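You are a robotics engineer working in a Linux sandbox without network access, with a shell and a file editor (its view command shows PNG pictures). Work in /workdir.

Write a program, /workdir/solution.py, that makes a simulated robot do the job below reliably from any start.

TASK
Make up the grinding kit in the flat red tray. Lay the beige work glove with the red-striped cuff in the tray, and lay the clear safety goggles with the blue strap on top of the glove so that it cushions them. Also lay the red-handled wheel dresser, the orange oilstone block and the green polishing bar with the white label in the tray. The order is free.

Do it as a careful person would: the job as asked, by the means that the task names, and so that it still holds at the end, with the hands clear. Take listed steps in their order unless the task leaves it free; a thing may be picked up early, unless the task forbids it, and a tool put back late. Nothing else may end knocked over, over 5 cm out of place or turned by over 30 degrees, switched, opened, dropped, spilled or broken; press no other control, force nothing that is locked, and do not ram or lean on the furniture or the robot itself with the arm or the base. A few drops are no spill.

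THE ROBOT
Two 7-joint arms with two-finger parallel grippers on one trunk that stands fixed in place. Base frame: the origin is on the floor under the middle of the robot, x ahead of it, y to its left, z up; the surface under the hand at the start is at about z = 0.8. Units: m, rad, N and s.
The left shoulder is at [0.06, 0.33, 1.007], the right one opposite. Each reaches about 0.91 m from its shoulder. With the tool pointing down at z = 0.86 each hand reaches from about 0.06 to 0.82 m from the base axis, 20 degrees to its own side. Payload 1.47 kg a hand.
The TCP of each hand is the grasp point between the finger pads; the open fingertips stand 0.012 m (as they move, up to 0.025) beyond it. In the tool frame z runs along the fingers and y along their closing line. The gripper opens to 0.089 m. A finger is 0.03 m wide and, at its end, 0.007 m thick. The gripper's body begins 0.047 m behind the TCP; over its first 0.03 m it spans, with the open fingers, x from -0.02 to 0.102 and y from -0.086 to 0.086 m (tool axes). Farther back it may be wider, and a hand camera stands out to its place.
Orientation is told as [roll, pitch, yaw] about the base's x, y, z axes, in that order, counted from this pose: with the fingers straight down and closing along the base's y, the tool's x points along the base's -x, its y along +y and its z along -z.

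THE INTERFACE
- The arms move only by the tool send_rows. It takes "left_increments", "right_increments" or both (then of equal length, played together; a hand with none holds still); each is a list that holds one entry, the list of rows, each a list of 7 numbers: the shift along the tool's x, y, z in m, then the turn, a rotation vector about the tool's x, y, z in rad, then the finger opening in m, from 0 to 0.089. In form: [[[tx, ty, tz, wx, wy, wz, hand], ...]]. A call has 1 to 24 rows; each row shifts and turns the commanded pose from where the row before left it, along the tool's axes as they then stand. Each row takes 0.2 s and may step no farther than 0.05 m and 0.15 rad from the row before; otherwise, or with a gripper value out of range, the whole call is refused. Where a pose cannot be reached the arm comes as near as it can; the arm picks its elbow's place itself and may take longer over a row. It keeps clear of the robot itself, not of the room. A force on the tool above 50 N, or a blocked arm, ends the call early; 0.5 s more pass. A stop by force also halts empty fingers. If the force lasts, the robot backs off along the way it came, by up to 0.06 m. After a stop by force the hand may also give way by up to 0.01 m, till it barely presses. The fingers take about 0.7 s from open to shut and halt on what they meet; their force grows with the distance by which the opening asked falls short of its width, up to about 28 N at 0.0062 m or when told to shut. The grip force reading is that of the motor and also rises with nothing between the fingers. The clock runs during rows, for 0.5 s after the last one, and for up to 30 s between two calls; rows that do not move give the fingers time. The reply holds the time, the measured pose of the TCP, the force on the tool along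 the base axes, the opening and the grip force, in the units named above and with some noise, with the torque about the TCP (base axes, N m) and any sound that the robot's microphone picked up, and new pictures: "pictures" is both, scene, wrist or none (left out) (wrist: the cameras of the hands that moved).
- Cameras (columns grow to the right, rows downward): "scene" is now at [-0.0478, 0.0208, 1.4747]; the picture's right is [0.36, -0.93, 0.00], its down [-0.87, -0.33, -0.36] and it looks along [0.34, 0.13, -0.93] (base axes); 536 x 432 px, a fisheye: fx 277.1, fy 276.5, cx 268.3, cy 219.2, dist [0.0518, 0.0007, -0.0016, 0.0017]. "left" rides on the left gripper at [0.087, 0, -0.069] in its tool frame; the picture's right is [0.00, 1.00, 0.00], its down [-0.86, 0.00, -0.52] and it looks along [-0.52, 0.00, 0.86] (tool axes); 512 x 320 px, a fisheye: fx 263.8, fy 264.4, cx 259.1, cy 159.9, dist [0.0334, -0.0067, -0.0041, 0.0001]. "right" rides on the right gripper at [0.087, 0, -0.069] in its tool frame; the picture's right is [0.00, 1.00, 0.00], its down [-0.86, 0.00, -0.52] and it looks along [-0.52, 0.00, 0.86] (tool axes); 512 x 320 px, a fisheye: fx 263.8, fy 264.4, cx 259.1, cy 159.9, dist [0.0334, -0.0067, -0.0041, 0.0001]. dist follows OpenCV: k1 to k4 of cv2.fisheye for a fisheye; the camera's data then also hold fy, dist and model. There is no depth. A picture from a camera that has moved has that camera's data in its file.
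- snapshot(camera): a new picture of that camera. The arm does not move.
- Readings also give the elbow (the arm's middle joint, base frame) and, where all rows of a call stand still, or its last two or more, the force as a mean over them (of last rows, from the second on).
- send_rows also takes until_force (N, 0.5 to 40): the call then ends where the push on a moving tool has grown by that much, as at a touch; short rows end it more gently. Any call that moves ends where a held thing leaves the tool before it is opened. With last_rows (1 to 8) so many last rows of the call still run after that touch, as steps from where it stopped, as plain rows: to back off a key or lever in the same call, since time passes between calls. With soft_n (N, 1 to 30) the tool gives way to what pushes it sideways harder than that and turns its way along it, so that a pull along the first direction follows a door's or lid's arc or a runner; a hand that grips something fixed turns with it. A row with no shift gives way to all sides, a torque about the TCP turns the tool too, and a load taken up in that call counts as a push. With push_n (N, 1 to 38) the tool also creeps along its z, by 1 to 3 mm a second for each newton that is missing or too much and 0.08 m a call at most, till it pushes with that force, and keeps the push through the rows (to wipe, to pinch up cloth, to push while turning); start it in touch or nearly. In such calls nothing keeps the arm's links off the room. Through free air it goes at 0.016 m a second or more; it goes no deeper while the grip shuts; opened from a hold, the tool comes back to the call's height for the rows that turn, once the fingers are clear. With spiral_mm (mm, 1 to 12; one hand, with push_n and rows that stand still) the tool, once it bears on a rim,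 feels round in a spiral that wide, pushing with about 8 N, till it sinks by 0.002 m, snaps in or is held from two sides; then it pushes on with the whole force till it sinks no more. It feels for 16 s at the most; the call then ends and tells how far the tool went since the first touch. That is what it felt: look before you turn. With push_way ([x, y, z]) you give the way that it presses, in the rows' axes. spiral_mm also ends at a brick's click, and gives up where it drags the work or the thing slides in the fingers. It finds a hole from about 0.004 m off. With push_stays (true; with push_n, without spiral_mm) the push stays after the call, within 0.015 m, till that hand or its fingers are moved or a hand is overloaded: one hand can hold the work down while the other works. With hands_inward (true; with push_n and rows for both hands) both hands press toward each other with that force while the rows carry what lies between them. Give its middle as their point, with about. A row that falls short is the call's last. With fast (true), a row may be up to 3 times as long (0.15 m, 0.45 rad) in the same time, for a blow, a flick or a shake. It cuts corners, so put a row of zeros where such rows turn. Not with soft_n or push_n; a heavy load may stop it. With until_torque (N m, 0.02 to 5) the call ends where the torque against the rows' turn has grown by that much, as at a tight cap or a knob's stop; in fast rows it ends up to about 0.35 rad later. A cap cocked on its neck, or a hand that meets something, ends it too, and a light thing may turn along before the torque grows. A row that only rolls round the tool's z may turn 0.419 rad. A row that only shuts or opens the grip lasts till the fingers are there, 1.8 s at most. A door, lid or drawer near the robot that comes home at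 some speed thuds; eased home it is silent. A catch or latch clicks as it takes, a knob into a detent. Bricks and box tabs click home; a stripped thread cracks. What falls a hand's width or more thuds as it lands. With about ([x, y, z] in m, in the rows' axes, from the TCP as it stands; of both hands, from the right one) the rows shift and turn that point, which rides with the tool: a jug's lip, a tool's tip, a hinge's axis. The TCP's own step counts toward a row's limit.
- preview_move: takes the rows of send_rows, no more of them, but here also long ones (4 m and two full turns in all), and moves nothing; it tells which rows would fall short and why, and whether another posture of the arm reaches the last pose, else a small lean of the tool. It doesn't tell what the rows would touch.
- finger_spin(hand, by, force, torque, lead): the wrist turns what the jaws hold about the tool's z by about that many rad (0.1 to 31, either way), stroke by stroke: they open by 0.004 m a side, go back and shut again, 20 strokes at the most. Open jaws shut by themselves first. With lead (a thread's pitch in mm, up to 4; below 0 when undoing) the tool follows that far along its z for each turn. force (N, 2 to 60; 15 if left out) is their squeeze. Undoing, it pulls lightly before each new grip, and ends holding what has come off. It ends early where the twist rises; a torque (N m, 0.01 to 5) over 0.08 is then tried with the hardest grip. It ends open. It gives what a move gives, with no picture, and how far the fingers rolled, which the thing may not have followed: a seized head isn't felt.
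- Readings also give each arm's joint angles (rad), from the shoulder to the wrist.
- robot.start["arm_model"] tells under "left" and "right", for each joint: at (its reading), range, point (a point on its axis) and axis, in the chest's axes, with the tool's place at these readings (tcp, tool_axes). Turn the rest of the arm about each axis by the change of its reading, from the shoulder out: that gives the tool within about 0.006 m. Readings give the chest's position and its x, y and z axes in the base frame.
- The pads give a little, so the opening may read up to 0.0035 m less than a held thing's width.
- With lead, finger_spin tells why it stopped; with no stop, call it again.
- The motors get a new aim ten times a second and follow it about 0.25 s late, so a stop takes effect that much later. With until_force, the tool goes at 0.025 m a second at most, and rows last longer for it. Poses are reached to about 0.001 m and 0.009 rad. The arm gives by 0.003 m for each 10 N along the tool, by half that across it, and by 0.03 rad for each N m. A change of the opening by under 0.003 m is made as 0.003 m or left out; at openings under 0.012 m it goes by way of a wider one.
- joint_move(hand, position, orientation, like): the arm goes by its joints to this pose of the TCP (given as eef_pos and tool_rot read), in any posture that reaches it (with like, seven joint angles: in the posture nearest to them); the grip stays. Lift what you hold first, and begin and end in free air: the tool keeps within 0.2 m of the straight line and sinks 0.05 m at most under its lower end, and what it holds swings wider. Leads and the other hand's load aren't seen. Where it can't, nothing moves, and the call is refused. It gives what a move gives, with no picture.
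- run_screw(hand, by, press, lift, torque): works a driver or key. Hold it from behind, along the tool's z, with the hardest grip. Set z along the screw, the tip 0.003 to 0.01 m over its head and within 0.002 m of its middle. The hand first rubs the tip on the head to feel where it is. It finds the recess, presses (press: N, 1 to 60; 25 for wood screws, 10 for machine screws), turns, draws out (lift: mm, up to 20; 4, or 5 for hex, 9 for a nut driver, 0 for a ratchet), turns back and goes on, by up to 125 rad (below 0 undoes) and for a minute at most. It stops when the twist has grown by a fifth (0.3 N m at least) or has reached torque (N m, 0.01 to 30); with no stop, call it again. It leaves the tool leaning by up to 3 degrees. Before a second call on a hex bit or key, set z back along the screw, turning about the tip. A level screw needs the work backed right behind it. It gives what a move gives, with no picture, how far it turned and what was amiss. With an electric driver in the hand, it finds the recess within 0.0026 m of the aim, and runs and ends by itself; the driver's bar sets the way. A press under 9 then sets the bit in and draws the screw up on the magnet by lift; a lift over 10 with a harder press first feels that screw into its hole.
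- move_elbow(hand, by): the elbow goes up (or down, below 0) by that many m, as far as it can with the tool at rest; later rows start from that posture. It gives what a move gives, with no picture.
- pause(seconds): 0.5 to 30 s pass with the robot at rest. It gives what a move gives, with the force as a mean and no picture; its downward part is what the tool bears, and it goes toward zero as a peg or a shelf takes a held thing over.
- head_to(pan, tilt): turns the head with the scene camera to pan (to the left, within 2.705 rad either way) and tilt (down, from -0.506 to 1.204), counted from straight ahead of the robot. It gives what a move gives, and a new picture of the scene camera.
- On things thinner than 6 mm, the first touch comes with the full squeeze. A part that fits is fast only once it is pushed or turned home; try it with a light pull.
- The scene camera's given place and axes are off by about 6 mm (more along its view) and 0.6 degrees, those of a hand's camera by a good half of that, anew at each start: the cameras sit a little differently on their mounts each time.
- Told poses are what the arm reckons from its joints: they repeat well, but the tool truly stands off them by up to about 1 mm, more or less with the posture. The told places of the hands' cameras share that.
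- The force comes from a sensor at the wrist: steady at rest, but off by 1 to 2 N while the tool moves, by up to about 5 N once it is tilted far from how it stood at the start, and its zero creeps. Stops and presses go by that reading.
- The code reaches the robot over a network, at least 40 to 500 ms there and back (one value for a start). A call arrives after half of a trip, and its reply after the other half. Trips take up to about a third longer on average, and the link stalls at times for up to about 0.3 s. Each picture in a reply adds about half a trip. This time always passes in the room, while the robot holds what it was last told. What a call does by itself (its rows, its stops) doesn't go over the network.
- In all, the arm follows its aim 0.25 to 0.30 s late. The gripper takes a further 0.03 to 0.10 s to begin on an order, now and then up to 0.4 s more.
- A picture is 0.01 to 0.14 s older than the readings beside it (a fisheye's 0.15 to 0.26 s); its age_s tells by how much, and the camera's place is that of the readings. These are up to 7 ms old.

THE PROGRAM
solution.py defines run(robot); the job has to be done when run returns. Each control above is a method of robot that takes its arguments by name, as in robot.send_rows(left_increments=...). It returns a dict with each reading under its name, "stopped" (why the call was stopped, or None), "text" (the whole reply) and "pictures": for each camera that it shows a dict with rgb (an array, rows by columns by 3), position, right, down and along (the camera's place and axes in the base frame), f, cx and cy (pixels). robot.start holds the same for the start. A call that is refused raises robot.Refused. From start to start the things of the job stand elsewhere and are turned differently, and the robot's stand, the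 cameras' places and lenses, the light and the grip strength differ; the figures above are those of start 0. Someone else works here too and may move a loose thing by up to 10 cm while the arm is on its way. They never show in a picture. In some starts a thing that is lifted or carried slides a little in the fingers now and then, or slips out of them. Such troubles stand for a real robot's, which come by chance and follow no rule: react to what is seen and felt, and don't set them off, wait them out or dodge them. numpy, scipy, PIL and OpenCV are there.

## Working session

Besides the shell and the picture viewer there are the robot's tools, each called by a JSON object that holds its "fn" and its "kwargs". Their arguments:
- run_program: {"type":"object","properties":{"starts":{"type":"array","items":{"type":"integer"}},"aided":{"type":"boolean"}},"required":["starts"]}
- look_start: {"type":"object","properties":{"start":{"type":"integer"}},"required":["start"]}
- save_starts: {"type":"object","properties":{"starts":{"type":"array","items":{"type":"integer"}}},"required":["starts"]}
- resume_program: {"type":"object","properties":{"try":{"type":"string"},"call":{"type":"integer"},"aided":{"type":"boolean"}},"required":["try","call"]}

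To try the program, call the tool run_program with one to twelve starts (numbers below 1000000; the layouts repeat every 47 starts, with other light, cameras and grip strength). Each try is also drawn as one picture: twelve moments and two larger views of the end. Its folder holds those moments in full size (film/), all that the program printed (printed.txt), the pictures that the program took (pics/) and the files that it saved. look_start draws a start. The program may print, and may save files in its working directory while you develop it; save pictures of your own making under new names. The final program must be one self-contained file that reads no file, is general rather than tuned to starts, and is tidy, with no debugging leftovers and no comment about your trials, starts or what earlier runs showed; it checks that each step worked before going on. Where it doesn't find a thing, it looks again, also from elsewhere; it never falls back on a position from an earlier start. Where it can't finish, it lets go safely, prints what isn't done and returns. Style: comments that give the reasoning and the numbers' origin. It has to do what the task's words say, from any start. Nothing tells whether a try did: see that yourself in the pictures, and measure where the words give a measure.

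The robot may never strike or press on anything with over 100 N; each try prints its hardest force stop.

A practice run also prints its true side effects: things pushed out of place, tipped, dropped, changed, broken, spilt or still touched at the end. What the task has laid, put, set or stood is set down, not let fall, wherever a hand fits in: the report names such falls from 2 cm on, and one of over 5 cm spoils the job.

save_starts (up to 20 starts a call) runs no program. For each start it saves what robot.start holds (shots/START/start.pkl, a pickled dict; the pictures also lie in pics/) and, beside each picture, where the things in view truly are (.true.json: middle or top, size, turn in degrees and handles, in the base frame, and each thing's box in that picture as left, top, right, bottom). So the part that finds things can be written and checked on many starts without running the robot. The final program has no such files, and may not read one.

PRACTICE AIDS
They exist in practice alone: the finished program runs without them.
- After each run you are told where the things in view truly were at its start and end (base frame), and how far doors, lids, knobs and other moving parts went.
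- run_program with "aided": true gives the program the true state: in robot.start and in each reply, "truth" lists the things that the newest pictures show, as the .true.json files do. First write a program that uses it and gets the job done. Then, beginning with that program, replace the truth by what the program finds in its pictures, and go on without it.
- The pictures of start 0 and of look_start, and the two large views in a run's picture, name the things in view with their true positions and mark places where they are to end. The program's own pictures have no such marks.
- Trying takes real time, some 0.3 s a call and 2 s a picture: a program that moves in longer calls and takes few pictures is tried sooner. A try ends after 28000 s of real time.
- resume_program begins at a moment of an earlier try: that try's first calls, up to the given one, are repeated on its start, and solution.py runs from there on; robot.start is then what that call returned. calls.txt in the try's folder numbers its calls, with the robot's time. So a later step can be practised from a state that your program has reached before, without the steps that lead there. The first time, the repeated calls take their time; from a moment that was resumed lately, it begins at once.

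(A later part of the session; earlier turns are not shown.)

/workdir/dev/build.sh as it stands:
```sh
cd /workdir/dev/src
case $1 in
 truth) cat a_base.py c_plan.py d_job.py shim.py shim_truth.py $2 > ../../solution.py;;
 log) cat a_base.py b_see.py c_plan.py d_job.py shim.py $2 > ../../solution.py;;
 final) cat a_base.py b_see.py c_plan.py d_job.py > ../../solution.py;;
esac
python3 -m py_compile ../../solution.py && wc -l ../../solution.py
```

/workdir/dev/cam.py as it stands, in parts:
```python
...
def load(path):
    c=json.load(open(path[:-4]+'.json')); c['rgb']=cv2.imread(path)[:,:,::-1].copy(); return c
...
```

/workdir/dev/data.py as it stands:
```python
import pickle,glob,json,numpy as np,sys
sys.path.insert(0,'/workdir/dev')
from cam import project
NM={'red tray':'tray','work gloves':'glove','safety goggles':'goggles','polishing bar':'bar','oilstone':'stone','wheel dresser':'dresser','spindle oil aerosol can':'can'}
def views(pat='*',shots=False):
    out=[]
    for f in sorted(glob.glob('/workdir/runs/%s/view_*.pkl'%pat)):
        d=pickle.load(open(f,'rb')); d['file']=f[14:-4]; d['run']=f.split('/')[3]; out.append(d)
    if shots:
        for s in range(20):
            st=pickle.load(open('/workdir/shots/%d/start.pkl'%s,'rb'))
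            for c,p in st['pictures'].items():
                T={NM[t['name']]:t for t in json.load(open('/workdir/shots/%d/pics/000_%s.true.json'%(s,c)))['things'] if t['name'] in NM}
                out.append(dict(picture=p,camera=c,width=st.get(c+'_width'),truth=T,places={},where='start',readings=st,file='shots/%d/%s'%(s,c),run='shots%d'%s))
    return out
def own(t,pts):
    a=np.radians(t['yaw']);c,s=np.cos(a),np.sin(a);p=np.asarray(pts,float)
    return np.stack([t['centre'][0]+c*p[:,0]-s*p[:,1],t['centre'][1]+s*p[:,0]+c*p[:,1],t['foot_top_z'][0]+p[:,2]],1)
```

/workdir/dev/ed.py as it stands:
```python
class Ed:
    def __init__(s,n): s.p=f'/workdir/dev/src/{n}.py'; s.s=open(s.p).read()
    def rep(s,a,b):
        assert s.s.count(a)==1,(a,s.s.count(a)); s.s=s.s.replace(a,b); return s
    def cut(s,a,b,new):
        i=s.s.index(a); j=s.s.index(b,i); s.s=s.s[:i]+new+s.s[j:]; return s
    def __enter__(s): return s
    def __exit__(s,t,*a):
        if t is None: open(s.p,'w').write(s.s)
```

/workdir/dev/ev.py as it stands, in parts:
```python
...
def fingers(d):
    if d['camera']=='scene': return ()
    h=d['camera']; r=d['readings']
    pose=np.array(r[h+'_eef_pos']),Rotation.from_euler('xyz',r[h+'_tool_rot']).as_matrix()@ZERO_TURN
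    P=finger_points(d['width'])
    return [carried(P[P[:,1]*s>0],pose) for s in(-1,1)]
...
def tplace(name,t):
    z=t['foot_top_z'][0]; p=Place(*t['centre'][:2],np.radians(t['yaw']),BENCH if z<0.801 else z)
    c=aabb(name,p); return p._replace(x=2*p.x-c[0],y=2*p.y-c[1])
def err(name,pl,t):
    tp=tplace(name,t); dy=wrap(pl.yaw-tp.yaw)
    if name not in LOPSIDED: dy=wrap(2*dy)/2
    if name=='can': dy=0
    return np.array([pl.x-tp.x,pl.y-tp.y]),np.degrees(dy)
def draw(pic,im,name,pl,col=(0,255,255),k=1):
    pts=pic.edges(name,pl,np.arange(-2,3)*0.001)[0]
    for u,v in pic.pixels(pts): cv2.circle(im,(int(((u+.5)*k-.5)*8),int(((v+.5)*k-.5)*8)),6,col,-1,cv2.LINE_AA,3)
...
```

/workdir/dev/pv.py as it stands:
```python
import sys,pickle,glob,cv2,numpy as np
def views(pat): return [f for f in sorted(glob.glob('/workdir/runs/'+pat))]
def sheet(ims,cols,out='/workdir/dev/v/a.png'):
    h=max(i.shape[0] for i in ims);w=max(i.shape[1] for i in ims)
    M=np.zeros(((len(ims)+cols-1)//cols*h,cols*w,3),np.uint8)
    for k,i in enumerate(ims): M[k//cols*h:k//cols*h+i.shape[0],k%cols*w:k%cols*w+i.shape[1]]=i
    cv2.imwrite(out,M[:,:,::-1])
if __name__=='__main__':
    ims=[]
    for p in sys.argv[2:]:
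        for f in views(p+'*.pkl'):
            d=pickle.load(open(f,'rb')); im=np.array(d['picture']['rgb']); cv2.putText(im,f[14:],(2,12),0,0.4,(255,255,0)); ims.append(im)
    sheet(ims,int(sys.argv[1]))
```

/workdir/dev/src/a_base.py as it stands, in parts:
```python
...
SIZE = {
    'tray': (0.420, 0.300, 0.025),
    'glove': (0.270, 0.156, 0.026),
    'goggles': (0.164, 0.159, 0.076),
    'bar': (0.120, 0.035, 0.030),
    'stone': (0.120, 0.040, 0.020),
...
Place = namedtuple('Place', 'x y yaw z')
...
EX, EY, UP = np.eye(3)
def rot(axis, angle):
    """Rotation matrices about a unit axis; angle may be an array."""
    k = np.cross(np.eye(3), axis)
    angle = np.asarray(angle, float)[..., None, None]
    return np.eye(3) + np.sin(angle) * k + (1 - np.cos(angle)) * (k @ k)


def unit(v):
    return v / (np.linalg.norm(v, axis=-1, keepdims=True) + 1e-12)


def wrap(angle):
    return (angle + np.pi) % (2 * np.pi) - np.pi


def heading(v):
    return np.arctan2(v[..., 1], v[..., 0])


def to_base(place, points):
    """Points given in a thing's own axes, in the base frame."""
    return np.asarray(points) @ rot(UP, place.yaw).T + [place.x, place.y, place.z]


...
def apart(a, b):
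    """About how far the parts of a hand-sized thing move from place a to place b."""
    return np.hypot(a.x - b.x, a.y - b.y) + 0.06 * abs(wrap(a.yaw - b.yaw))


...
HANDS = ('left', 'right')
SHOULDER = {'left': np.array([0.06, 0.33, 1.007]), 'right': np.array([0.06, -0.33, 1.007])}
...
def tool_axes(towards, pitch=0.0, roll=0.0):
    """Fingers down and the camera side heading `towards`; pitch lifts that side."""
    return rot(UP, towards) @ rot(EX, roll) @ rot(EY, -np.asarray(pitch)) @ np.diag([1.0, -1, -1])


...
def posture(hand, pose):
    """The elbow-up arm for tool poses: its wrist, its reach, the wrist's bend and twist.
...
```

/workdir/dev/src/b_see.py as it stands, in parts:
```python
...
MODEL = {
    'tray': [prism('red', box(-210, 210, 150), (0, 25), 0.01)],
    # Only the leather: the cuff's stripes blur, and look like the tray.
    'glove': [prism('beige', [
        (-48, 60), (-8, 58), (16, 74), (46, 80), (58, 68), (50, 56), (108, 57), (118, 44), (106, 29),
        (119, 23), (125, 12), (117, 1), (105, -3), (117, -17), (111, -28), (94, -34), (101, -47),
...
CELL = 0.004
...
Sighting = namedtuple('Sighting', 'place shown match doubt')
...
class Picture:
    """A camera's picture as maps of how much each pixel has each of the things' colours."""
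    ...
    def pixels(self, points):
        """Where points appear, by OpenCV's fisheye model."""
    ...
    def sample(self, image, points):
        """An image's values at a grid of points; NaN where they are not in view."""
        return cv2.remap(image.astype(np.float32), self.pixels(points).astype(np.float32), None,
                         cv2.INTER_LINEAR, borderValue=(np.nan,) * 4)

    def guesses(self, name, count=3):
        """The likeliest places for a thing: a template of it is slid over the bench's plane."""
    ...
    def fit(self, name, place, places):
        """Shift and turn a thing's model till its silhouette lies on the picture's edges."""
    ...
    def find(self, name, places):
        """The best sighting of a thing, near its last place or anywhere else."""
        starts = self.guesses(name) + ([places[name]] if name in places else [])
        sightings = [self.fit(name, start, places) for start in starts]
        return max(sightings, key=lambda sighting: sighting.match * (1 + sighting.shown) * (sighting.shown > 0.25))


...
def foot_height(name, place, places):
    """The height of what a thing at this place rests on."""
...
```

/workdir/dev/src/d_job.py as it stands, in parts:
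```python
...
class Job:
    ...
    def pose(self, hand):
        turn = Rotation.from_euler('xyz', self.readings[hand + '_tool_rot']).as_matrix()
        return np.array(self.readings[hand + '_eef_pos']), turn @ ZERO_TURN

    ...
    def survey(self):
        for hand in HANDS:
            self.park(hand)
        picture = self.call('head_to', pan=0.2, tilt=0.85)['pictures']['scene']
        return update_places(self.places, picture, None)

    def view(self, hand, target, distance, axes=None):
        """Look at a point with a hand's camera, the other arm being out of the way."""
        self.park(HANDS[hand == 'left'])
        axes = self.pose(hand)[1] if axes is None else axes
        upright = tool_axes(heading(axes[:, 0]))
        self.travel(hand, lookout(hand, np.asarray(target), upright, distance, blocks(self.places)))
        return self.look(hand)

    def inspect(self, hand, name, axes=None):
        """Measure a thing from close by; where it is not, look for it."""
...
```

```bash
cd /workdir/dev && sed -i "s|        d=pickle.load(open(f,'rb')); d\['file'\]|        if '011_start' in f: continue\n        d=pickle.load(open(f,'rb')); d['file']|" data.py && python3 t6.py
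```

```text
269
scene tray 47 own mean [1.8 2.3] sd [8.2 7.5] max 19.7 yaw 0.0 sd 0.4 match [0.6  0.68 0.95]
scene glove 46 own mean [-6.7 -4.7] sd [7.2 6.8] max 23.9 yaw 1.2 sd 0.9 match [0.81 0.86 0.94]
scene goggles 47 own mean [-1.2  3.8] sd [10.8 11.7] max 37.3 yaw -0.6 sd 10.5 match [0.16 0.22 0.55]
scene bar 47 own mean [-1.4 -0.2] sd [8.  9.7] max 21.2 yaw 0.3 sd 5.2 match [0.   0.67 1.  ]
scene stone 46 own mean [-2.3 -2.9] sd [10.8 10. ] max 24.5 yaw -0.2 sd 2.4 match [0. 0. 1.]
scene dresser 47 own mean [-5.   0.4] sd [12.   6.6] max 25.7 yaw -0.2 sd 0.9 match [0.5  0.83 0.87]
scene can 4 own mean [ 2.1 -3.9] sd [6.8 3.3] max 13.2 yaw 0.0 sd 0.0 match [0.12 0.2  0.67]
hand tray 48 own mean [-0.3 -0. ] sd [3.2 3.9] max 9.8 yaw -0.2 sd 0.4 match [0.71 0.78 1.  ]
hand glove 105 own mean [-9.  -3.7] sd [4.4 6.6] max 22.1 yaw 0.8 sd 0.7 match [0.35 0.54 0.88]
hand goggles 21 own mean [ 2.  -2.2] sd [7.3 5.5] max 15.7 yaw -1.3 sd 5.2 match [0.22 0.36 0.54]
hand bar 46 own mean [-0.9  0.7] sd [3.9 3.5] max 8.9 yaw 0.0 sd 0.9 match [0.57 0.68 0.8 ]
hand stone 31 own mean [-0.3  1. ] sd [4.3 2.7] max 9.7 yaw -0.2 sd 0.2 match [0.68 0.91 1.  ]
hand dresser 31 own mean [0.1 0.8] sd [3.3 4.6] max 10.9 yaw -0.2 sd 0.3 match [0.71 0.77 0.89]
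hand can 21 own mean [19.3  8. ] sd [26.9 11.4] max 69.4 yaw 0.0 sd 0.0 match [0.11 0.13 0.19]
```

```bash
cd /workdir/dev && cat > t8.py <<'E'
from ev import *
d=[v for v in views('024_start13')][0]; pic=Picture(d['picture'])
print(tplace('tray',d['truth']['tray']))
for g in pic.guesses('tray',4): print(np.round(g,3), pic.fit('tray',g,{}))
print(pic.fit('tray',tplace('tray',d['truth']['tray']),{}))
R=pickle.load(open('v/fits.pkl','rb'))
for x in sorted([x for x in R if x['name']=='glove' and x['cam']=='left' and x['s'][0]>0.9 and x['s'][2]<0.005 and x['s'][1]>0.8],key=lambda x:x['t']['yaw']):
    o=(np.array(x['place'][:2])-x['t']['centre'][:2])@rot(UP,x['true'][2])[:2,:2]
    print(x['file'],x['t']['yaw'],(o*1000).round(0),end=' | ')
E
python3 t8.py
```

```text
Place(x=np.float64(0.65), y=np.float64(-0.026), yaw=np.float64(-1.53588974175501), z=0.8)
[ 0.692 -0.108  0.     0.8  ] Sighting(place=Place(x=np.float64(0.7143411809098857), y=np.float64(-0.09645910603062283), yaw=np.float64(0.025025399131980652), z=0.8), shown=np.float64(1.0), match=np.float64(0.4289374995876003), doubt=np.float64(0.014877760944320816))
[0.696 0.044 0.    0.8  ] Sighting(place=Place(x=np.float64(0.711270508600431), y=np.float64(0.03620966922711989), yaw=np.float64(0.024731046495217957), z=0.8), shown=np.float64(1.0), match=np.float64(0.42701813981339737), doubt=np.float64(0.01474750282789477))
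[0.624 0.04  0.    0.8  ] Sighting(place=Place(x=np.float64(0.6035473568592684), y=np.float64(0.032788551805901844), yaw=np.float64(0.033710489160112544), z=0.8), shown=np.float64(1.0), match=np.float64(0.45161391593314504), doubt=np.float64(0.013313820269361362))
[ 0.624 -0.108  0.     0.8  ] Sighting(place=Place(x=np.float64(0.6063675945164305), y=np.float64(-0.09844734401241784), yaw=np.float64(0.014563163683871672), z=0.8), shown=np.float64(1.0), match=np.float64(0.4806591240135399), doubt=np.float64(0.013532414512020318))
Sighting(place=Place(x=np.float64(0.6581309878027578), y=np.float64(-0.03151558457237785), yaw=np.float64(-1.5460795772126577), z=0.8), shown=np.float64(1.0), match=np.float64(1.0), doubt=np.float64(0.01368156326405639))
025_start12/view_006_left -172.0 [-10.  -6.] | 025_start59/view_006_left -172.0 [ -3. -15.] | shots/11/left -104.0 [ -2. -12.] | shots/18/left -100.0 [-9. -8.] | 012_start0/view_053_left -93.0 [ -9. -10.] | 012_start0/view_038_left -91.0 [ -9. -11.] | 012_start0/view_023_left -90.0 [ -8. -13.] | 012_start0/view_008_left -88.0 [ -8. -12.] | 024_start0/view_011_left -88.0 [ 4. -6.] | 025_start62/view_006_left -73.0 [2. 3.] | 026_start62/view_006_left -73.0 [2. 3.] | 024_start0/view_041_left -30.0 [ 1. -0.] | 024_start7/view_010_left -16.0 [ -0. -12.] | 025_start7/view_006_left -16.0 [-0. -6.] | 025_start56/view_006_left 3.0 [-6. -9.] | 025_start9/view_006_left 3.0 [-0. -0.] | 026_start56/view_006_left 3.0 [-6. -8.] | 026_start9/view_006_left 3.0 [-0. -0.] | 023_start4/view_010_left 18.0 [3. 6.] | 023_start4/view_026_left 18.0 [4. 6.] | 025_start17/view_006_left 36.0 [4. 8.] | 026_start17/view_006_left 36.0 [4. 8.] | shots/17/left 36.0 [ 4. -3.] | 024_start2/view_010_left 50.0 [ 6. -1.] | 025_start2/view_006_left 50.0 [5. 1.] | 026_start2/view_006_left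 50.0 [5. 1.] | 024_start1/view_010_left 53.0 [ 7. -5.] | 023_start6/view_010_left 76.0 [ 3. -8.] | 024_start16/view_010_left 88.0 [-1. -5.] | 024_start2/view_040_left 88.0 [-3. -8.] | shots/16/left 88.0 [-9. -2.] | 024_start13/view_041_left 91.0 [ -3. -10.] | 024_start8/view_032_left 91.0 [-7. -9.] | 024_start5/view_042_left 92.0 [ -0. -10.] | 025_start57/view_006_left 94.0 [ 3. -9.] | 026_start57/view_006_left 94.0 [ 3. -9.] | shots/10/left 94.0 [-1. -6.] | 024_start5/view_035_left 95.0 [ -4. -10.] | 024_start13/view_034_left 96.0 [-6. -7.] | 012_start0/view_082_left 151.0 [-4. -6.] | 012_start0/view_115_left 151.0 [-3. -6.] | 024_start8/view_011_left 156.0 [-1. -9.] | shots/8/left 156.0 [ 3. -6.] | shots/19/left 161.0 [ 3. -6.] | 023_start6/view_034_left 164.0 [ 1. -5.] | 023_start6/view_053_left 164.0 [-7. -5.] | 023_start3/view_072_left 168.0 [-10.  -8.] | 023_start3/view_032_left 171.0 [ 0. -0.] | 024_start16/view_037_left 171.0 [ 1. -2.] | 024_start16/view_045_left 174.0 [-9. -3.] | shots/3/left 174.0 [ 1. -3.] | 
```

```bash
cd /workdir/dev && python3 - <<'E'
from ed import Ed
with Ed('b_see') as e:
    e.rep("cv2.dilate(inside, np.ones((7, 7))) - inside","cv2.dilate(inside, np.ones((21, 21))) - inside")
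    e.rep("/ 2 / CELL) + 5","/ 2 / CELL) + 12")
    e.cut('    def __init__(self, camera, fingers','        rgb = cv2','''    def __init__(self, camera, fingers=(), mount=np.zeros(6)):
        """camera: a picture as the robot gives it.  fingers: sets of points that hide things.

        mount: the camera's true shift and turn from its told pose, in its own axes.
        """
        told = np.array([camera['right'], camera['down'], camera['along']]).T
        self.camera, self.eye = camera, camera['position'] + told @ mount[:3]
        self.axes = told @ Rotation.from_rotvec(mount[3:]).as_matrix()
''')
    e.rep("""x, y, z = np.moveaxis((points - self.eye) @ np.array([c['right'], c['down'], c['along']]).T, -1, 0)""","x, y, z = np.moveaxis((points - self.eye) @ self.axes, -1, 0)")
    e.cut('    def edges(','    def find(','''    def silhouette(self, part, place):
        """Points on a part's outline as the camera sees it, and their level outward normals."""
        points, normals = to_base(place, part.points), part.normals @ rot(UP, place.yaw).T
        # A side that faces the camera shows its lower edge, the others their upper one.
        facing = ((self.eye - points) * normals).sum(1) > 0
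        rows = [(points + np.outer(np.where(facing, *part.heights.T), UP), normals)]
        for i in np.flatnonzero(facing != np.roll(facing, 1)):      # the upright edges between
            heights = np.arange(*part.heights[i] + [0.015, -0.015], 0.006)
            across = unit(np.cross(points[i] - self.eye, UP))
            across *= np.sign(across @ (normals[i] + normals[i - 1]))
            rows.append(((points[i] + points[i - 1]) / 2 + np.outer(heights, UP),
                         np.tile(across, (len(heights), 1))))
        return [np.vstack(column) for column in zip(*rows)]

    def edges(self, name, place, reach):
        """Look along a thing's silhouette for edges of its colours, about `reach` to each side."""
        pixel = max(np.linalg.norm(self.eye - to_base(place, [0, 0, 0])) / self.camera['f'], 0.0008)
        reach = max(reach, pixel)
        half = int(2 * reach / pixel) + 3
        offsets, rows = np.arange(-half, half + 1) * pixel, []
        for part in MODEL[name]:
            points, normals = self.silhouette(part, place)
            colour = self.sample(self.colours[part.colour],
                                 points[:, None] + offsets[:, None] * normals[:, None])
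            rows.append((points, normals, colour[:, :-4] - colour[:, 4:]))  # its fall over 4 pixels
        points, normals, falls = (np.vstack(column) for column in zip(*rows))
        offsets = offsets[2:-2]
        pulls = np.maximum(np.nan_to_num(falls), 0) ** 2 * np.exp(-(offsets / reach) ** 2 / 2)
        levers = np.cross(points - [place.x, place.y, 0], normals)[:, 2]
        return Edges(points, normals, np.c_[normals[:, :2], levers / 0.06],
                     pulls @ offsets / (pulls.sum(1) + 1e-6), np.sqrt(pulls.max(1)),
                     falls[:, half - 3:half].max(1))

    def fit(self, name, place, places):
        """Shift and turn a thing's model till its silhouette lies on the picture's edges."""
        for reach in np.geomspace(0.016, 0.002, 10):
            place = place._replace(z=foot_height(name, place, places))
            edges = self.edges(name, place, reach)
            stiffness = edges.slopes.T * edges.weights @ edges.slopes + 0.3 * np.eye(3)
            place = nudged(place, np.linalg.solve(stiffness, edges.slopes.T * edges.weights @ edges.misses))
        shown = np.isfinite(edges.falls)
        match = ramp(edges.falls[shown], 0.1, 0.4).sum() / max(shown.sum(), 1)
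        # The camera's place is off by about a hundredth of the distance, and more at a slant.
        sight = self.eye - to_base(place, [0, 0, 0])
        doubt = 0.01 * sight @ sight / sight[2] + 0.01 / np.linalg.eigvalsh(stiffness)[0]
        return Sighting(place, shown.mean(), match, doubt)

''')
    e.rep('''def ramp(''','''# For each point of a silhouette: its normal, how far along that it goes with the thing's
# shift and turn, how far out the picture's edge lies, that edge's strength, and the fall
# in colour at the point itself (NaN out of view).
Edges = namedtuple('Edges', 'points normals slopes misses weights falls')


def nudged(place, step):
    """A place after a small step: x, y, and a turn given as the way it makes at 60 mm."""
    return Place(place.x + step[0], place.y + step[1], wrap(place.yaw + step[2] / 0.06), place.z)


def ramp(''')
    e.s+='''

def mount_error(cameras, fingers, tray):
    """A hand camera's true shift and turn, from its pictures of the tray at several headings.

    The mount's error turns with the hand and the tray does not, so one least-squares
    fit of all the edges tells them apart.  It also allows for blur widening the tray.
    """
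    mount = np.zeros(6)
    for reach in (0.012, 0.006, 0.003, 0.002):
        rows = []
        for camera, hidden in zip(cameras, fingers):
            picture = Picture(camera, hidden, mount)
            points, normals, slopes, misses, weights, _ = picture.edges('tray', tray, reach)
            rays = points - picture.eye
            # How far a measured edge goes along its normal as its ray is shifted.
            drift = normals - np.outer((normals * rays).sum(1) / rays[:, 2], UP)
            width = np.linalg.norm(rays, axis=1) * np.linalg.norm(drift, axis=1)
            rows.append(weights[:, None] * np.c_[-drift @ picture.axes, -np.cross(rays, drift) @ picture.axes,
                                                 slopes, width, misses] / EDGE_ERROR)
        # What the pictures leave open stays small: the mount is good to 3 mm and 0.3 degrees.
        usual = np.repeat([0.003, 0.005], 3)
        rows = np.vstack(rows + [np.c_[np.diag(1 / usual), np.zeros((6, 4)), -mount / usual]])
        step = np.linalg.lstsq(rows[:, :-1], rows[:, -1], rcond=None)[0]
        mount, tray = mount + step[:6], nudged(tray, step[6:9])
    return mount
EDGE_ERROR = 0.002
'''
E
sed -i 's/pts=pic.edges(name,pl,np.arange(-2,3)\*0.001)\[0\]/pts=pic.edges(name,pl,0.002)[0]/' ev.py
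cat > x14.py <<'E'

def _run(robot):
    job=Job(robot); job.survey()
    for h in HANDS:
        t=job.places['tray']; out=heading(np.array([t.x,t.y,0])-SHOULDER[h])
        for turn in (0,-1.5,1.5):
            job.view(h,[t.x,t.y,t.z],0.42,tool_axes(out+turn))
        for n in (('glove','goggles','bar') if h=='left' else ('stone','dresser')):
            job.inspect(h,n)
            if n=='goggles': job.inspect(h,n,tool_axes(heading(job.pose(h)[1][:,0])+1.5*np.sign(-posture(h,job.pose(h))[3])))
_run0=_run
E
bash build.sh truth ../x14.py
```

```text
1111 ../../solution.py
```

{"fn": "run_program", "kwargs": {"starts": [47,48,49,50,51,52,53,54,55,56,58,59], "aided": true}}

```text
start 47: the program ran to its end; ended at 87 s after 46 calls; force stops 0; side effects: none; picture: runs/027_start47/film.png
truly, at the start (base frame, m): work gloves middle [0.363, 0.539, 0.813], turned -88.0 degrees; tray top [0.49, 0.048, 0.802], turned 150.0 degrees; safety goggles middle [0.667, 0.585, 0.837], turned -85.0 degrees; wheel dresser middle [0.37, -0.283, 0.812], turned -146.0 degrees; oilstone middle [0.736, -0.239, 0.81], turned 0.0 degrees; polishing bar middle [0.616, 0.376, 0.815], turned -163.0 degrees; red tray middle [0.49, 0.048, 0.812], turned 150.0 degrees; spindle oil aerosol can middle [0.6, 0.83, 0.92], turned 60.0 degrees
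truly, at the end (base frame, m): work gloves middle [0.363, 0.539, 0.813], turned -88.0 degrees; tray top [0.49, 0.048, 0.802], turned 150.0 degrees; safety goggles middle [0.667, 0.585, 0.837], turned -85.0 degrees; wheel dresser middle [0.37, -0.283, 0.812], turned -146.0 degrees; oilstone middle [0.736, -0.239, 0.81], turned 0.0 degrees; polishing bar middle [0.616, 0.376, 0.815], turned -163.0 degrees; red tray middle [0.49, 0.048, 0.812], turned 150.0 degrees

start 48: the program ran to its end; ended at 91 s after 46 calls; force stops 0; side effects: none; picture: runs/027_start48/film.png
truly, at the start (base frame, m): work gloves middle [0.457, 0.437, 0.813], turned 53.0 degrees; tray top [0.676, -0.052, 0.802], turned 10.0 degrees; safety goggles middle [0.768, 0.412, 0.837], turned 74.0 degrees; wheel dresser middle [0.532, -0.34, 0.812], turned 11.0 degrees; oilstone middle [0.772, -0.309, 0.81], turned 173.0 degrees; polishing bar middle [0.685, 0.196, 0.815], turned -26.0 degrees; red tray middle [0.676, -0.052, 0.812], turned 10.0 degrees
truly, at the end (base frame, m): work gloves middle [0.457, 0.437, 0.813], turned 53.0 degrees; tray top [0.676, -0.052, 0.802], turned 10.0 degrees; safety goggles middle [0.768, 0.412, 0.837], turned 74.0 degrees; wheel dresser middle [0.532, -0.34, 0.812], turned 11.0 degrees; oilstone middle [0.772, -0.309, 0.81], turned 173.0 degrees; polishing bar middle [0.685, 0.196, 0.815], turned -26.0 degrees; red tray middle [0.676, -0.052, 0.812], turned 10.0 degrees

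start 49: the program ran to its end; ended at 92 s after 46 calls; force stops 0; side effects: none; picture: runs/027_start49/film.png
truly, at the start (base frame, m): work gloves middle [0.503, 0.3, 0.813], turned 50.0 degrees; tray top [0.623, -0.16, 0.802], turned -90.0 degrees; safety goggles middle [0.797, 0.354, 0.837], turned -8.0 degrees; wheel dresser middle [0.425, -0.455, 0.812], turned 175.0 degrees; oilstone middle [0.842, -0.445, 0.81], turned 103.0 degrees; polishing bar middle [0.725, 0.148, 0.815], turned 84.0 degrees; red tray middle [0.623, -0.16, 0.812], turned -90.0 degrees
truly, at the end (base frame, m): work gloves middle [0.503, 0.3, 0.813], turned 50.0 degrees; tray top [0.623, -0.16, 0.802], turned -90.0 degrees; safety goggles middle [0.797, 0.354, 0.837], turned -8.0 degrees; wheel dresser middle [0.425, -0.455, 0.812], turned 175.0 degrees; oilstone middle [0.842, -0.445, 0.81], turned 103.0 degrees; polishing bar middle [0.725, 0.148, 0.815], turned 84.0 degrees; red tray middle [0.623, -0.16, 0.812], turned -90.0 degrees

start 50: the program ran to its end; ended at 91 s after 46 calls; force stops 0; side effects: none; picture: runs/027_start50/film.png
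truly, at the start (base frame, m): work gloves middle [0.417, 0.233, 0.813], turned 174.0 degrees; tray top [0.568, -0.107, 0.802], turned -1.0 degrees; safety goggles middle [0.477, 0.438, 0.837], turned 23.0 degrees; wheel dresser middle [0.362, -0.338, 0.812], turned -168.0 degrees; oilstone middle [0.814, -0.398, 0.81], turned 107.0 degrees; polishing bar middle [0.721, 0.214, 0.815], turned 168.0 degrees; red tray middle [0.568, -0.107, 0.812], turned -1.0 degrees
truly, at the end (base frame, m): work gloves middle [0.417, 0.233, 0.813], turned 174.0 degrees; tray top [0.568, -0.107, 0.802], turned -1.0 degrees; safety goggles middle [0.477, 0.438, 0.837], turned 23.0 degrees; wheel dresser middle [0.362, -0.338, 0.812], turned -168.0 degrees; oilstone middle [0.814, -0.398, 0.81], turned 107.0 degrees; polishing bar middle [0.721, 0.214, 0.815], turned 168.0 degrees; red tray middle [0.568, -0.107, 0.812], turned -1.0 degrees

start 51: the program ran to its end; ended at 105 s after 46 calls; force stops 0; side effects: none; picture: runs/027_start51/film.png
truly, at the start (base frame, m): work gloves middle [0.46, 0.264, 0.813], turned 18.0 degrees; tray top [0.541, -0.133, 0.802], turned -76.0 degrees; safety goggles middle [0.771, 0.514, 0.837], turned 81.0 degrees; wheel dresser middle [0.434, -0.471, 0.812], turned -4.0 degrees; oilstone middle [0.841, -0.443, 0.81], turned -103.0 degrees; polishing bar middle [0.766, 0.297, 0.815], turned -61.0 degrees; red tray middle [0.541, -0.133, 0.812], turned -76.0 degrees
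truly, at the end (base frame, m): work gloves middle [0.46, 0.264, 0.813], turned 18.0 degrees; tray top [0.541, -0.133, 0.802], turned -76.0 degrees; safety goggles middle [0.771, 0.514, 0.837], turned 81.0 degrees; wheel dresser middle [0.434, -0.471, 0.812], turned -4.0 degrees; oilstone middle [0.841, -0.443, 0.81], turned -103.0 degrees; polishing bar middle [0.766, 0.297, 0.815], turned -61.0 degrees; red tray middle [0.541, -0.133, 0.812], turned -76.0 degrees

start 52: the program ran to its end; ended at 93 s after 46 calls; force stops 0; side effects: none; picture: runs/027_start52/film.png
truly, at the start (base frame, m): work gloves middle [0.463, 0.413, 0.813], turned -74.0 degrees; tray top [0.688, -0.1, 0.802], turned -88.0 degrees; safety goggles middle [0.814, 0.489, 0.837], turned -146.0 degrees; wheel dresser middle [0.634, -0.362, 0.812], turned 13.0 degrees; oilstone middle [0.758, -0.37, 0.81], turned 90.0 degrees; polishing bar middle [0.764, 0.196, 0.815], turned 115.0 degrees; red tray middle [0.688, -0.1, 0.812], turned -88.0 degrees
truly, at the end (base frame, m): work gloves middle [0.463, 0.413, 0.813], turned -74.0 degrees; tray top [0.688, -0.1, 0.802], turned -88.0 degrees; safety goggles middle [0.814, 0.489, 0.837], turned -146.0 degrees; wheel dresser middle [0.634, -0.362, 0.812], turned 13.0 degrees; oilstone middle [0.758, -0.37, 0.81], turned 90.0 degrees; polishing bar middle [0.764, 0.196, 0.815], turned 115.0 degrees; red tray middle [0.688, -0.1, 0.812], turned -88.0 degrees

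start 53: the program ran to its end; ended at 86 s after 46 calls; force stops 0; side effects: none; picture: runs/027_start53/film.png
truly, at the start (base frame, m): work gloves middle [0.43, 0.329, 0.813], turned 76.0 degrees; tray top [0.516, -0.146, 0.802], turned 2.0 degrees; safety goggles middle [0.803, 0.307, 0.837], turned 50.0 degrees; wheel dresser middle [0.568, -0.406, 0.812], turned 148.0 degrees; oilstone middle [0.83, -0.21, 0.81], turned -109.0 degrees; polishing bar middle [0.812, 0.076, 0.815], turned 117.0 degrees; red tray middle [0.516, -0.146, 0.812], turned 2.0 degrees
truly, at the end (base frame, m): work gloves middle [0.43, 0.329, 0.813], turned 76.0 degrees; tray top [0.516, -0.146, 0.802], turned 2.0 degrees; safety goggles middle [0.803, 0.307, 0.837], turned 50.0 degrees; wheel dresser middle [0.568, -0.406, 0.812], turned 148.0 degrees; oilstone middle [0.83, -0.21, 0.81], turned -109.0 degrees; polishing bar middle [0.812, 0.076, 0.815], turned 117.0 degrees; red tray middle [0.516, -0.146, 0.812], turned 2.0 degrees

start 54: the program ran to its end; ended at 90 s after 46 calls; force stops 0; side effects: none; picture: runs/027_start54/film.png
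truly, at the start (base frame, m): work gloves middle [0.513, 0.222, 0.813], turned -16.0 degrees; tray top [0.622, -0.083, 0.802], turned -176.0 degrees; safety goggles middle [0.711, 0.463, 0.837], turned -42.0 degrees; wheel dresser middle [0.644, -0.412, 0.812], turned 27.0 degrees; oilstone middle [0.805, -0.403, 0.81], turned -117.0 degrees; polishing bar middle [0.878, 0.152, 0.815], turned -132.0 degrees; red tray middle [0.622, -0.083, 0.812], turned -176.0 degrees
truly, at the end (base frame, m): work gloves middle [0.513, 0.222, 0.813], turned -16.0 degrees; tray top [0.622, -0.083, 0.802], turned -176.0 degrees; safety goggles middle [0.711, 0.463, 0.837], turned -42.0 degrees; wheel dresser middle [0.644, -0.412, 0.812], turned 27.0 degrees; oilstone middle [0.805, -0.403, 0.81], turned -117.0 degrees; polishing bar middle [0.878, 0.152, 0.815], turned -132.0 degrees; red tray middle [0.622, -0.083, 0.812], turned -176.0 degrees

start 55: the program ran to its end; ended at 87 s after 46 calls; force stops 0; side effects: none; picture: runs/027_start55/film.png
truly, at the start (base frame, m): work gloves middle [0.475, 0.135, 0.813], turned 156.0 degrees; tray top [0.562, -0.214, 0.802], turned 89.0 degrees; safety goggles middle [0.679, 0.436, 0.837], turned 81.0 degrees; wheel dresser middle [0.325, -0.349, 0.812], turned 99.0 degrees; oilstone middle [0.823, -0.297, 0.81], turned -100.0 degrees; polishing bar middle [0.771, 0.048, 0.815], turned -104.0 degrees; red tray middle [0.562, -0.214, 0.812], turned 89.0 degrees
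truly, at the end (base frame, m): work gloves middle [0.475, 0.135, 0.813], turned 156.0 degrees; tray top [0.562, -0.214, 0.802], turned 89.0 degrees; safety goggles middle [0.679, 0.436, 0.837], turned 81.0 degrees; wheel dresser middle [0.325, -0.349, 0.812], turned 99.0 degrees; oilstone middle [0.823, -0.297, 0.81], turned -100.0 degrees; polishing bar middle [0.771, 0.048, 0.815], turned -104.0 degrees; red tray middle [0.562, -0.214, 0.812], turned 89.0 degrees

start 56: the program ran to its end; ended at 87 s after 46 calls; force stops 0; side effects: none; picture: runs/027_start56/film.png
truly, at the start (base frame, m): work gloves middle [0.531, 0.381, 0.813], turned 3.0 degrees; tray top [0.766, -0.077, 0.802], turned 9.0 degrees; safety goggles middle [0.777, 0.593, 0.837], turned -179.0 degrees; wheel dresser middle [0.461, -0.331, 0.812], turned 157.0 degrees; oilstone middle [0.766, -0.355, 0.81], turned -47.0 degrees; polishing bar middle [0.744, 0.265, 0.815], turned -98.0 degrees; red tray middle [0.766, -0.077, 0.812], turned 9.0 degrees
truly, at the end (base frame, m): work gloves middle [0.531, 0.381, 0.813], turned 3.0 degrees; tray top [0.766, -0.077, 0.802], turned 9.0 degrees; safety goggles middle [0.777, 0.593, 0.837], turned -179.0 degrees; wheel dresser middle [0.461, -0.331, 0.812], turned 157.0 degrees; oilstone middle [0.766, -0.355, 0.81], turned -47.0 degrees; polishing bar middle [0.744, 0.265, 0.815], turned -98.0 degrees; red tray middle [0.766, -0.077, 0.812], turned 9.0 degrees

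start 58: the program ran to its end; ended at 87 s after 46 calls; force stops 0; side effects: none; picture: runs/027_start58/film.png
truly, at the start (base frame, m): work gloves middle [0.436, 0.367, 0.813], turned -104.0 degrees; tray top [0.742, -0.03, 0.802], turned 179.0 degrees; safety goggles middle [0.672, 0.591, 0.837], turned 69.0 degrees; wheel dresser middle [0.452, -0.169, 0.812], turned 113.0 degrees; oilstone middle [0.625, -0.337, 0.81], turned -1.0 degrees; polishing bar middle [0.642, 0.237, 0.815], turned 41.0 degrees; red tray middle [0.742, -0.03, 0.812], turned 179.0 degrees
truly, at the end (base frame, m): work gloves middle [0.436, 0.367, 0.813], turned -104.0 degrees; tray top [0.742, -0.03, 0.802], turned 179.0 degrees; safety goggles middle [0.672, 0.591, 0.837], turned 69.0 degrees; wheel dresser middle [0.452, -0.169, 0.812], turned 113.0 degrees; oilstone middle [0.625, -0.337, 0.81], turned -1.0 degrees; polishing bar middle [0.642, 0.237, 0.815], turned 41.0 degrees; red tray middle [0.742, -0.03, 0.812], turned 179.0 degrees

start 59: the program ran to its end; ended at 85 s after 46 calls; force stops 0; side effects: none; picture: runs/027_start59/film.png
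truly, at the start (base frame, m): work gloves middle [0.525, 0.254, 0.813], turned -172.0 degrees; tray top [0.621, -0.088, 0.802], turned 171.0 degrees; safety goggles middle [0.629, 0.574, 0.837], turned 174.0 degrees; wheel dresser middle [0.472, -0.368, 0.812], turned -7.0 degrees; oilstone middle [0.664, -0.41, 0.81], turned -43.0 degrees; polishing bar middle [0.817, 0.239, 0.815], turned -131.0 degrees; red tray middle [0.621, -0.088, 0.812], turned 171.0 degrees
truly, at the end (base frame, m): work gloves middle [0.525, 0.254, 0.813], turned -172.0 degrees; tray top [0.621, -0.088, 0.802], turned 171.0 degrees; safety goggles middle [0.629, 0.574, 0.837], turned 174.0 degrees; wheel dresser middle [0.472, -0.368, 0.812], turned -7.0 degrees; oilstone middle [0.664, -0.41, 0.81], turned -43.0 degrees; polishing bar middle [0.817, 0.239, 0.815], turned -131.0 degrees; red tray middle [0.621, -0.088, 0.812], turned 171.0 degrees
```

```bash
cd /workdir/dev && cat > t9.py <<'E'
from ev import *
V=views('027*'); M={}; R=[]
for run in sorted(set(d['run'] for d in V)):
    for h in HANDS:
        vs=[d for d in V if d['run']==run and d['camera']==h]
        t0=Picture(vs[0]['picture'],fingers(vs[0])).find('tray',{}).place
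        m=mount_error([d['picture'] for d in vs[:3]],[fingers(d) for d in vs[:3]],t0); M[run[4:],h]=m
        hd=[round(heading(-np.array(d['picture']['down'])),1) for d in vs[:3]]
        line=''
        for i,d in enumerate(vs):
            n=(['tray']*3+(['glove','goggles','goggles','bar'] if h=='left' else ['stone','dresser']))[i]
            T={n:tplace(n,d['truth'][n])}; es=[]
            for mm in (m*0,m):
                s=Picture(d['picture'],fingers(d),mm).fit(n,T[n],T); es.append(err(n,s.place,d['truth'][n])[0]*1000)
            R.append((n,*es,T[n].yaw,(np.array(s.place[:2])-d['truth'][n]['centre'][:2])*1000)); line+=' %s %.0f>%.0f'%(n[:2],*np.linalg.norm(es,axis=1))
        print(run,h,(m[:3]*1000).round(1),np.degrees(m[3:]).round(2),*hd,line)
pickle.dump(M,open('v/mounts.pkl','wb'))
for n in SIZE:
    r=[x for x in R if x[0]==n]
    if r: print(n,'rms before %.1f after %.1f'%tuple(np.sqrt((np.array([x[k] for x in r])**2).sum(1).mean()) for k in(1,2)), np.mean([x[2]@rot(UP,x[3])[:2,:2] for x in r],0).round(1))
for n in('glove','goggles','dresser'):
  print(n,*['%.0f:%s'%(np.degrees(x[3]),(x[4]@rot(UP,x[3])[:2,:2]).round(1)) for x in sorted(R,key=lambda x:x[3]) if x[0]==n])
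E
python3 t9.py
```

```text
027_start47 left [ 0.2 -1.9 -0.6] [ 0.21 -0.08 -0.02] -0.6 -2.1 0.9  tr 8>4 tr 5>2 tr 4>2 gl 13>13 go 3>3 go 3>4 ba 6>3
027_start47 right [ 1.1  3.3 -4.9] [-0.22  0.01  0.08] 0.7 -0.7 2.2  tr 4>1 tr 5>1 tr 4>2 st 3>3 dr 3>5
027_start48 left [-0.5  1.6  4.6] [-0.21 -0.01  0.15] -0.6 -1.9 0.8  tr 2>2 tr 5>1 tr 4>1 gl 7>10 go 4>1 go 9>7 ba 1>2
027_start48 right [-0.3  3.5  1.2] [-0.13 -0.29 -0.07] 0.4 -1.0 1.8  tr 4>1 tr 7>1 tr 5>1 st 4>1 dr 6>2
027_start49 left [0.6 1.5 0.8] [-0.14 -0.05 -0.12] -0.7 -2.0 0.6  tr 4>2 tr 2>3 tr 5>2 gl 9>12 go 7>5 go 4>3 ba 3>1
027_start49 right [-4.6 -0.8 -2.1] [-0.    0.04  0.14] 0.3 -1.1 1.7  tr 3>2 tr 5>1 tr 4>1 st 4>2 dr 8>5
027_start50 left [ 1.4  0.5 -0.4] [ 0.09  0.09 -0.01] -0.7 -2.1 0.7  tr 3>1 tr 4>2 tr 1>2 gl 12>13 go 7>8 go 9>8 ba 2>1
027_start50 right [3.6 4.  0.9] [-0.12  0.04 -0.25] 0.4 -1.1 1.9  tr 7>2 tr 5>1 tr 7>1 st 6>2 dr 4>4
027_start51 left [-1.3 -0.4 -6.2] [0.   0.16 0.27] -0.8 -2.2 0.6  tr 1>2 tr 2>2 tr 2>2 gl 10>9 go 5>5 go 9>10 ba 2>3
027_start51 right [-1.4 -0.9 -0.4] [-0.12 -0.05 -0.03] 0.4 -1.1 1.9  tr 2>1 tr 1>1 tr 4>2 st 3>2 dr 3>3
027_start52 left [-1.1  1.2  2.2] [0.01 0.16 0.12] -0.6 -1.9 0.7  tr 1>2 tr 1>2 tr 4>2 gl 11>11 go 10>10 go 1>2 ba 0>2
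027_start52 right [ 0.8 -4.4  0.7] [0.05 0.09 0.11] 0.3 -1.0 1.7  tr 5>1 tr 3>3 tr 7>2 st 9>5 dr 4>1
027_start53 left [ 3.4  2.  -1.5] [-0.02  0.22 -0.06] -0.8 -2.2 0.6  tr 6>1 tr 6>1 tr 5>1 gl 8>12 go 2>2 go 9>9 ba 2>2
027_start53 right [ 1.9  6.2 -0.2] [-0.17  0.09 -0.05] 0.4 -1.1 1.9  tr 8>1 tr 8>1 tr 8>1 st 9>2 dr 9>2
027_start54 left [4.2 2.5 0.3] [-0.06  0.24  0.13] -0.6 -2.0 0.7  tr 8>2 tr 6>1 tr 9>1 gl 15>9 go 8>2 go 5>8 ba 4>2
027_start54 right [-1.8  3.8  1.1] [-0.23 -0.08  0.03] 0.4 -1.0 1.9  tr 6>1 tr 6>1 tr 7>1 st 7>1 dr 8>2
027_start55 left [2.2 0.1 0.4] [0.02 0.06 0.07] -0.8 -2.2 0.5  tr 5>2 tr 6>3 tr 3>3 gl 10>12 go 5>6 go 9>9 ba 4>2
027_start55 right [-1.5 -2.3  2.7] [-0.15 -0.12 -0.04] 0.2 -1.3 1.7  tr 1>0 tr 3>0 tr 4>1 st 3>1 dr 4>4
027_start56 left [ 3.1 -4.3  3.8] [-0.01 -0.07  0.11] -0.5 -1.8 0.7  tr 4>1 tr 4>2 tr 3>3 gl 15>11 go 4>3 go 6>8 ba 2>3
027_start56 right [3.1 1.9 2.5] [ 0.19 -0.35  0.02] 0.3 -1.0 1.7  tr 2>2 tr 1>1 tr 2>1 st 2>1 dr 3>3
027_start58 left [-0.  -0.5 -0.5] [ 0.14 -0.46  0.06] -0.5 -1.8 0.8  tr 5>1 tr 3>2 tr 7>2 gl 7>9 go 7>4 go 9>7 ba 3>1
027_start58 right [2.1 3.8 0.1] [-0.05 -0.1   0.14] 0.4 -0.9 1.7  tr 5>1 tr 5>1 tr 4>1 st 4>1 dr 4>2
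027_start59 left [2.2 3.6 2.9] [-0.22  0.47  0.09] -0.6 -2.0 0.7  tr 10>2 tr 7>2 tr 11>2 gl 23>16 go 13>7 go 13>7 ba 6>2
027_start59 right [ 0.7  3.2 -1.3] [ 0.01  0.08 -0.02] 0.4 -1.0 1.8  tr 3>2 tr 2>1 tr 4>1 st 4>1 dr 3>4
tray rms before 5.1 after 1.7 [ 0.1 -0.1]
glove rms before 12.3 after 11.5 [-9.5 -4.6]
goggles rms before 7.4 after 6.4 [-1.6 -2.8]
bar rms before 3.5 after 2.0 [0.5 0. ]
stone rms before 5.3 after 2.0 [-0.7 -0. ]
dresser rms before 5.3 after 3.4 [-0.3  0. ]
glove -172:[-3.9 -7.2] -104:[ 0.3 -8.5] -88:[-3.8 -8.1] -74:[-1.4  3.7] -16:[ 0.2 -6. ] 3:[-1.7 -6.3] 18:[2.3 4. ] 50:[ 5.6 -6.2] 53:[ 5.6 -3.7] 76:[ -2.6 -11. ] 156:[  0.2 -10.8] 174:[-6.5 -6.5]
goggles -179:[-1.5 -2.6] -179:[-2.9  7.5] -146:[-0.8 -6.2] -146:[0.4 2.4] -85:[-4.3 -0.9] -85:[1.7 0. ] -42:[-1.3  5. ] -42:[ 2.4 -3.7] -8:[0.3 5.3] -8:[ 1.5 -2.2] 23:[ 5.7 -0.5] 23:[ 4.2 -2.9] 50:[-1.   2.9] 50:[-4.8 -2.3] 69:[ 1.  -1.9] 69:[-3.3 -2.9] 74:[3.  0.7] 74:[-2.7 -2.1] 81:[-0.5 -2.6] 81:[-6.1 -4.3] 81:[ 1.6 -5.5] 81:[-4.4 -5.3] 174:[-2.7 -5.1] 174:[-4.   1.7]
dresser -168:[-1.9  1.3] -146:[-1.2  3. ] -7:[-1.4 -0.9] -4:[-1.2  0.8] 11:[-0.5 -1.7] 13:[-1.3 -1.9] 27:[-0.9 -1. ] 99:[-3.7 -0.5] 113:[-4.2 -1. ] 148:[-3.3 -0.5] 157:[-3.7 -0.3] 175:[-1.4 -1.4]
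```

```bash
cd /workdir/dev && cat >> ev.py <<'E'
import os
MOUNTS=pickle.load(open('/workdir/dev/v/mounts.pkl','rb')) if os.path.exists('/workdir/dev/v/mounts.pkl') else {}
def picture(d): return Picture(d['picture'],fingers(d),MOUNTS.get((d['run'][4:],d['camera']),np.zeros(6)))
def crop(d,pic,name,pl,R,size=300,rgb=None):
    c=to_base(pl,[0,0,SIZE[name][2]/2]); uv=pic.pixels(c); r=R/np.linalg.norm(c-pic.eye)*d['picture']['f']; k=size/2/r
    im=cv2.warpAffine(np.array(d['picture']['rgb']) if rgb is None else rgb,np.array([[1/k,0,uv[0]-r],[0,1/k,uv[1]-r]]),(size,size),flags=cv2.INTER_CUBIC|cv2.WARP_INVERSE_MAP)
    for part,col in zip(MODEL[name],[(0,255,255),(255,0,255),(255,255,0)]):
        for q in (pic.pixels(pic.silhouette(part,pl)[0])-uv+r)*k: cv2.circle(im,tuple((q*8).astype(int)),8,col,-1,cv2.LINE_AA,3)
    cv2.putText(im,d['file'],(2,12),0,0.4,(255,255,0))
    return im
E
cat > t10.py <<'E'
from ev import *
from pv import sheet
n=sys.argv[1]; ims=[]
for d in views('027*'):
    if n in d['truth'] and d['camera']!='scene':
        pic=picture(d); pl=tplace(n,d['truth'][n]); c=to_base(pl,[0,0,0.02]); uv=pic.pixels(c)
        if np.hypot(*(uv-[259,140]))<40: ims.append(crop(d,pic,n,pl,float(sys.argv[2])))
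sheet(ims[:20],5)
E
python3 t10.py goggles 0.115
```

```text
(no output)
```

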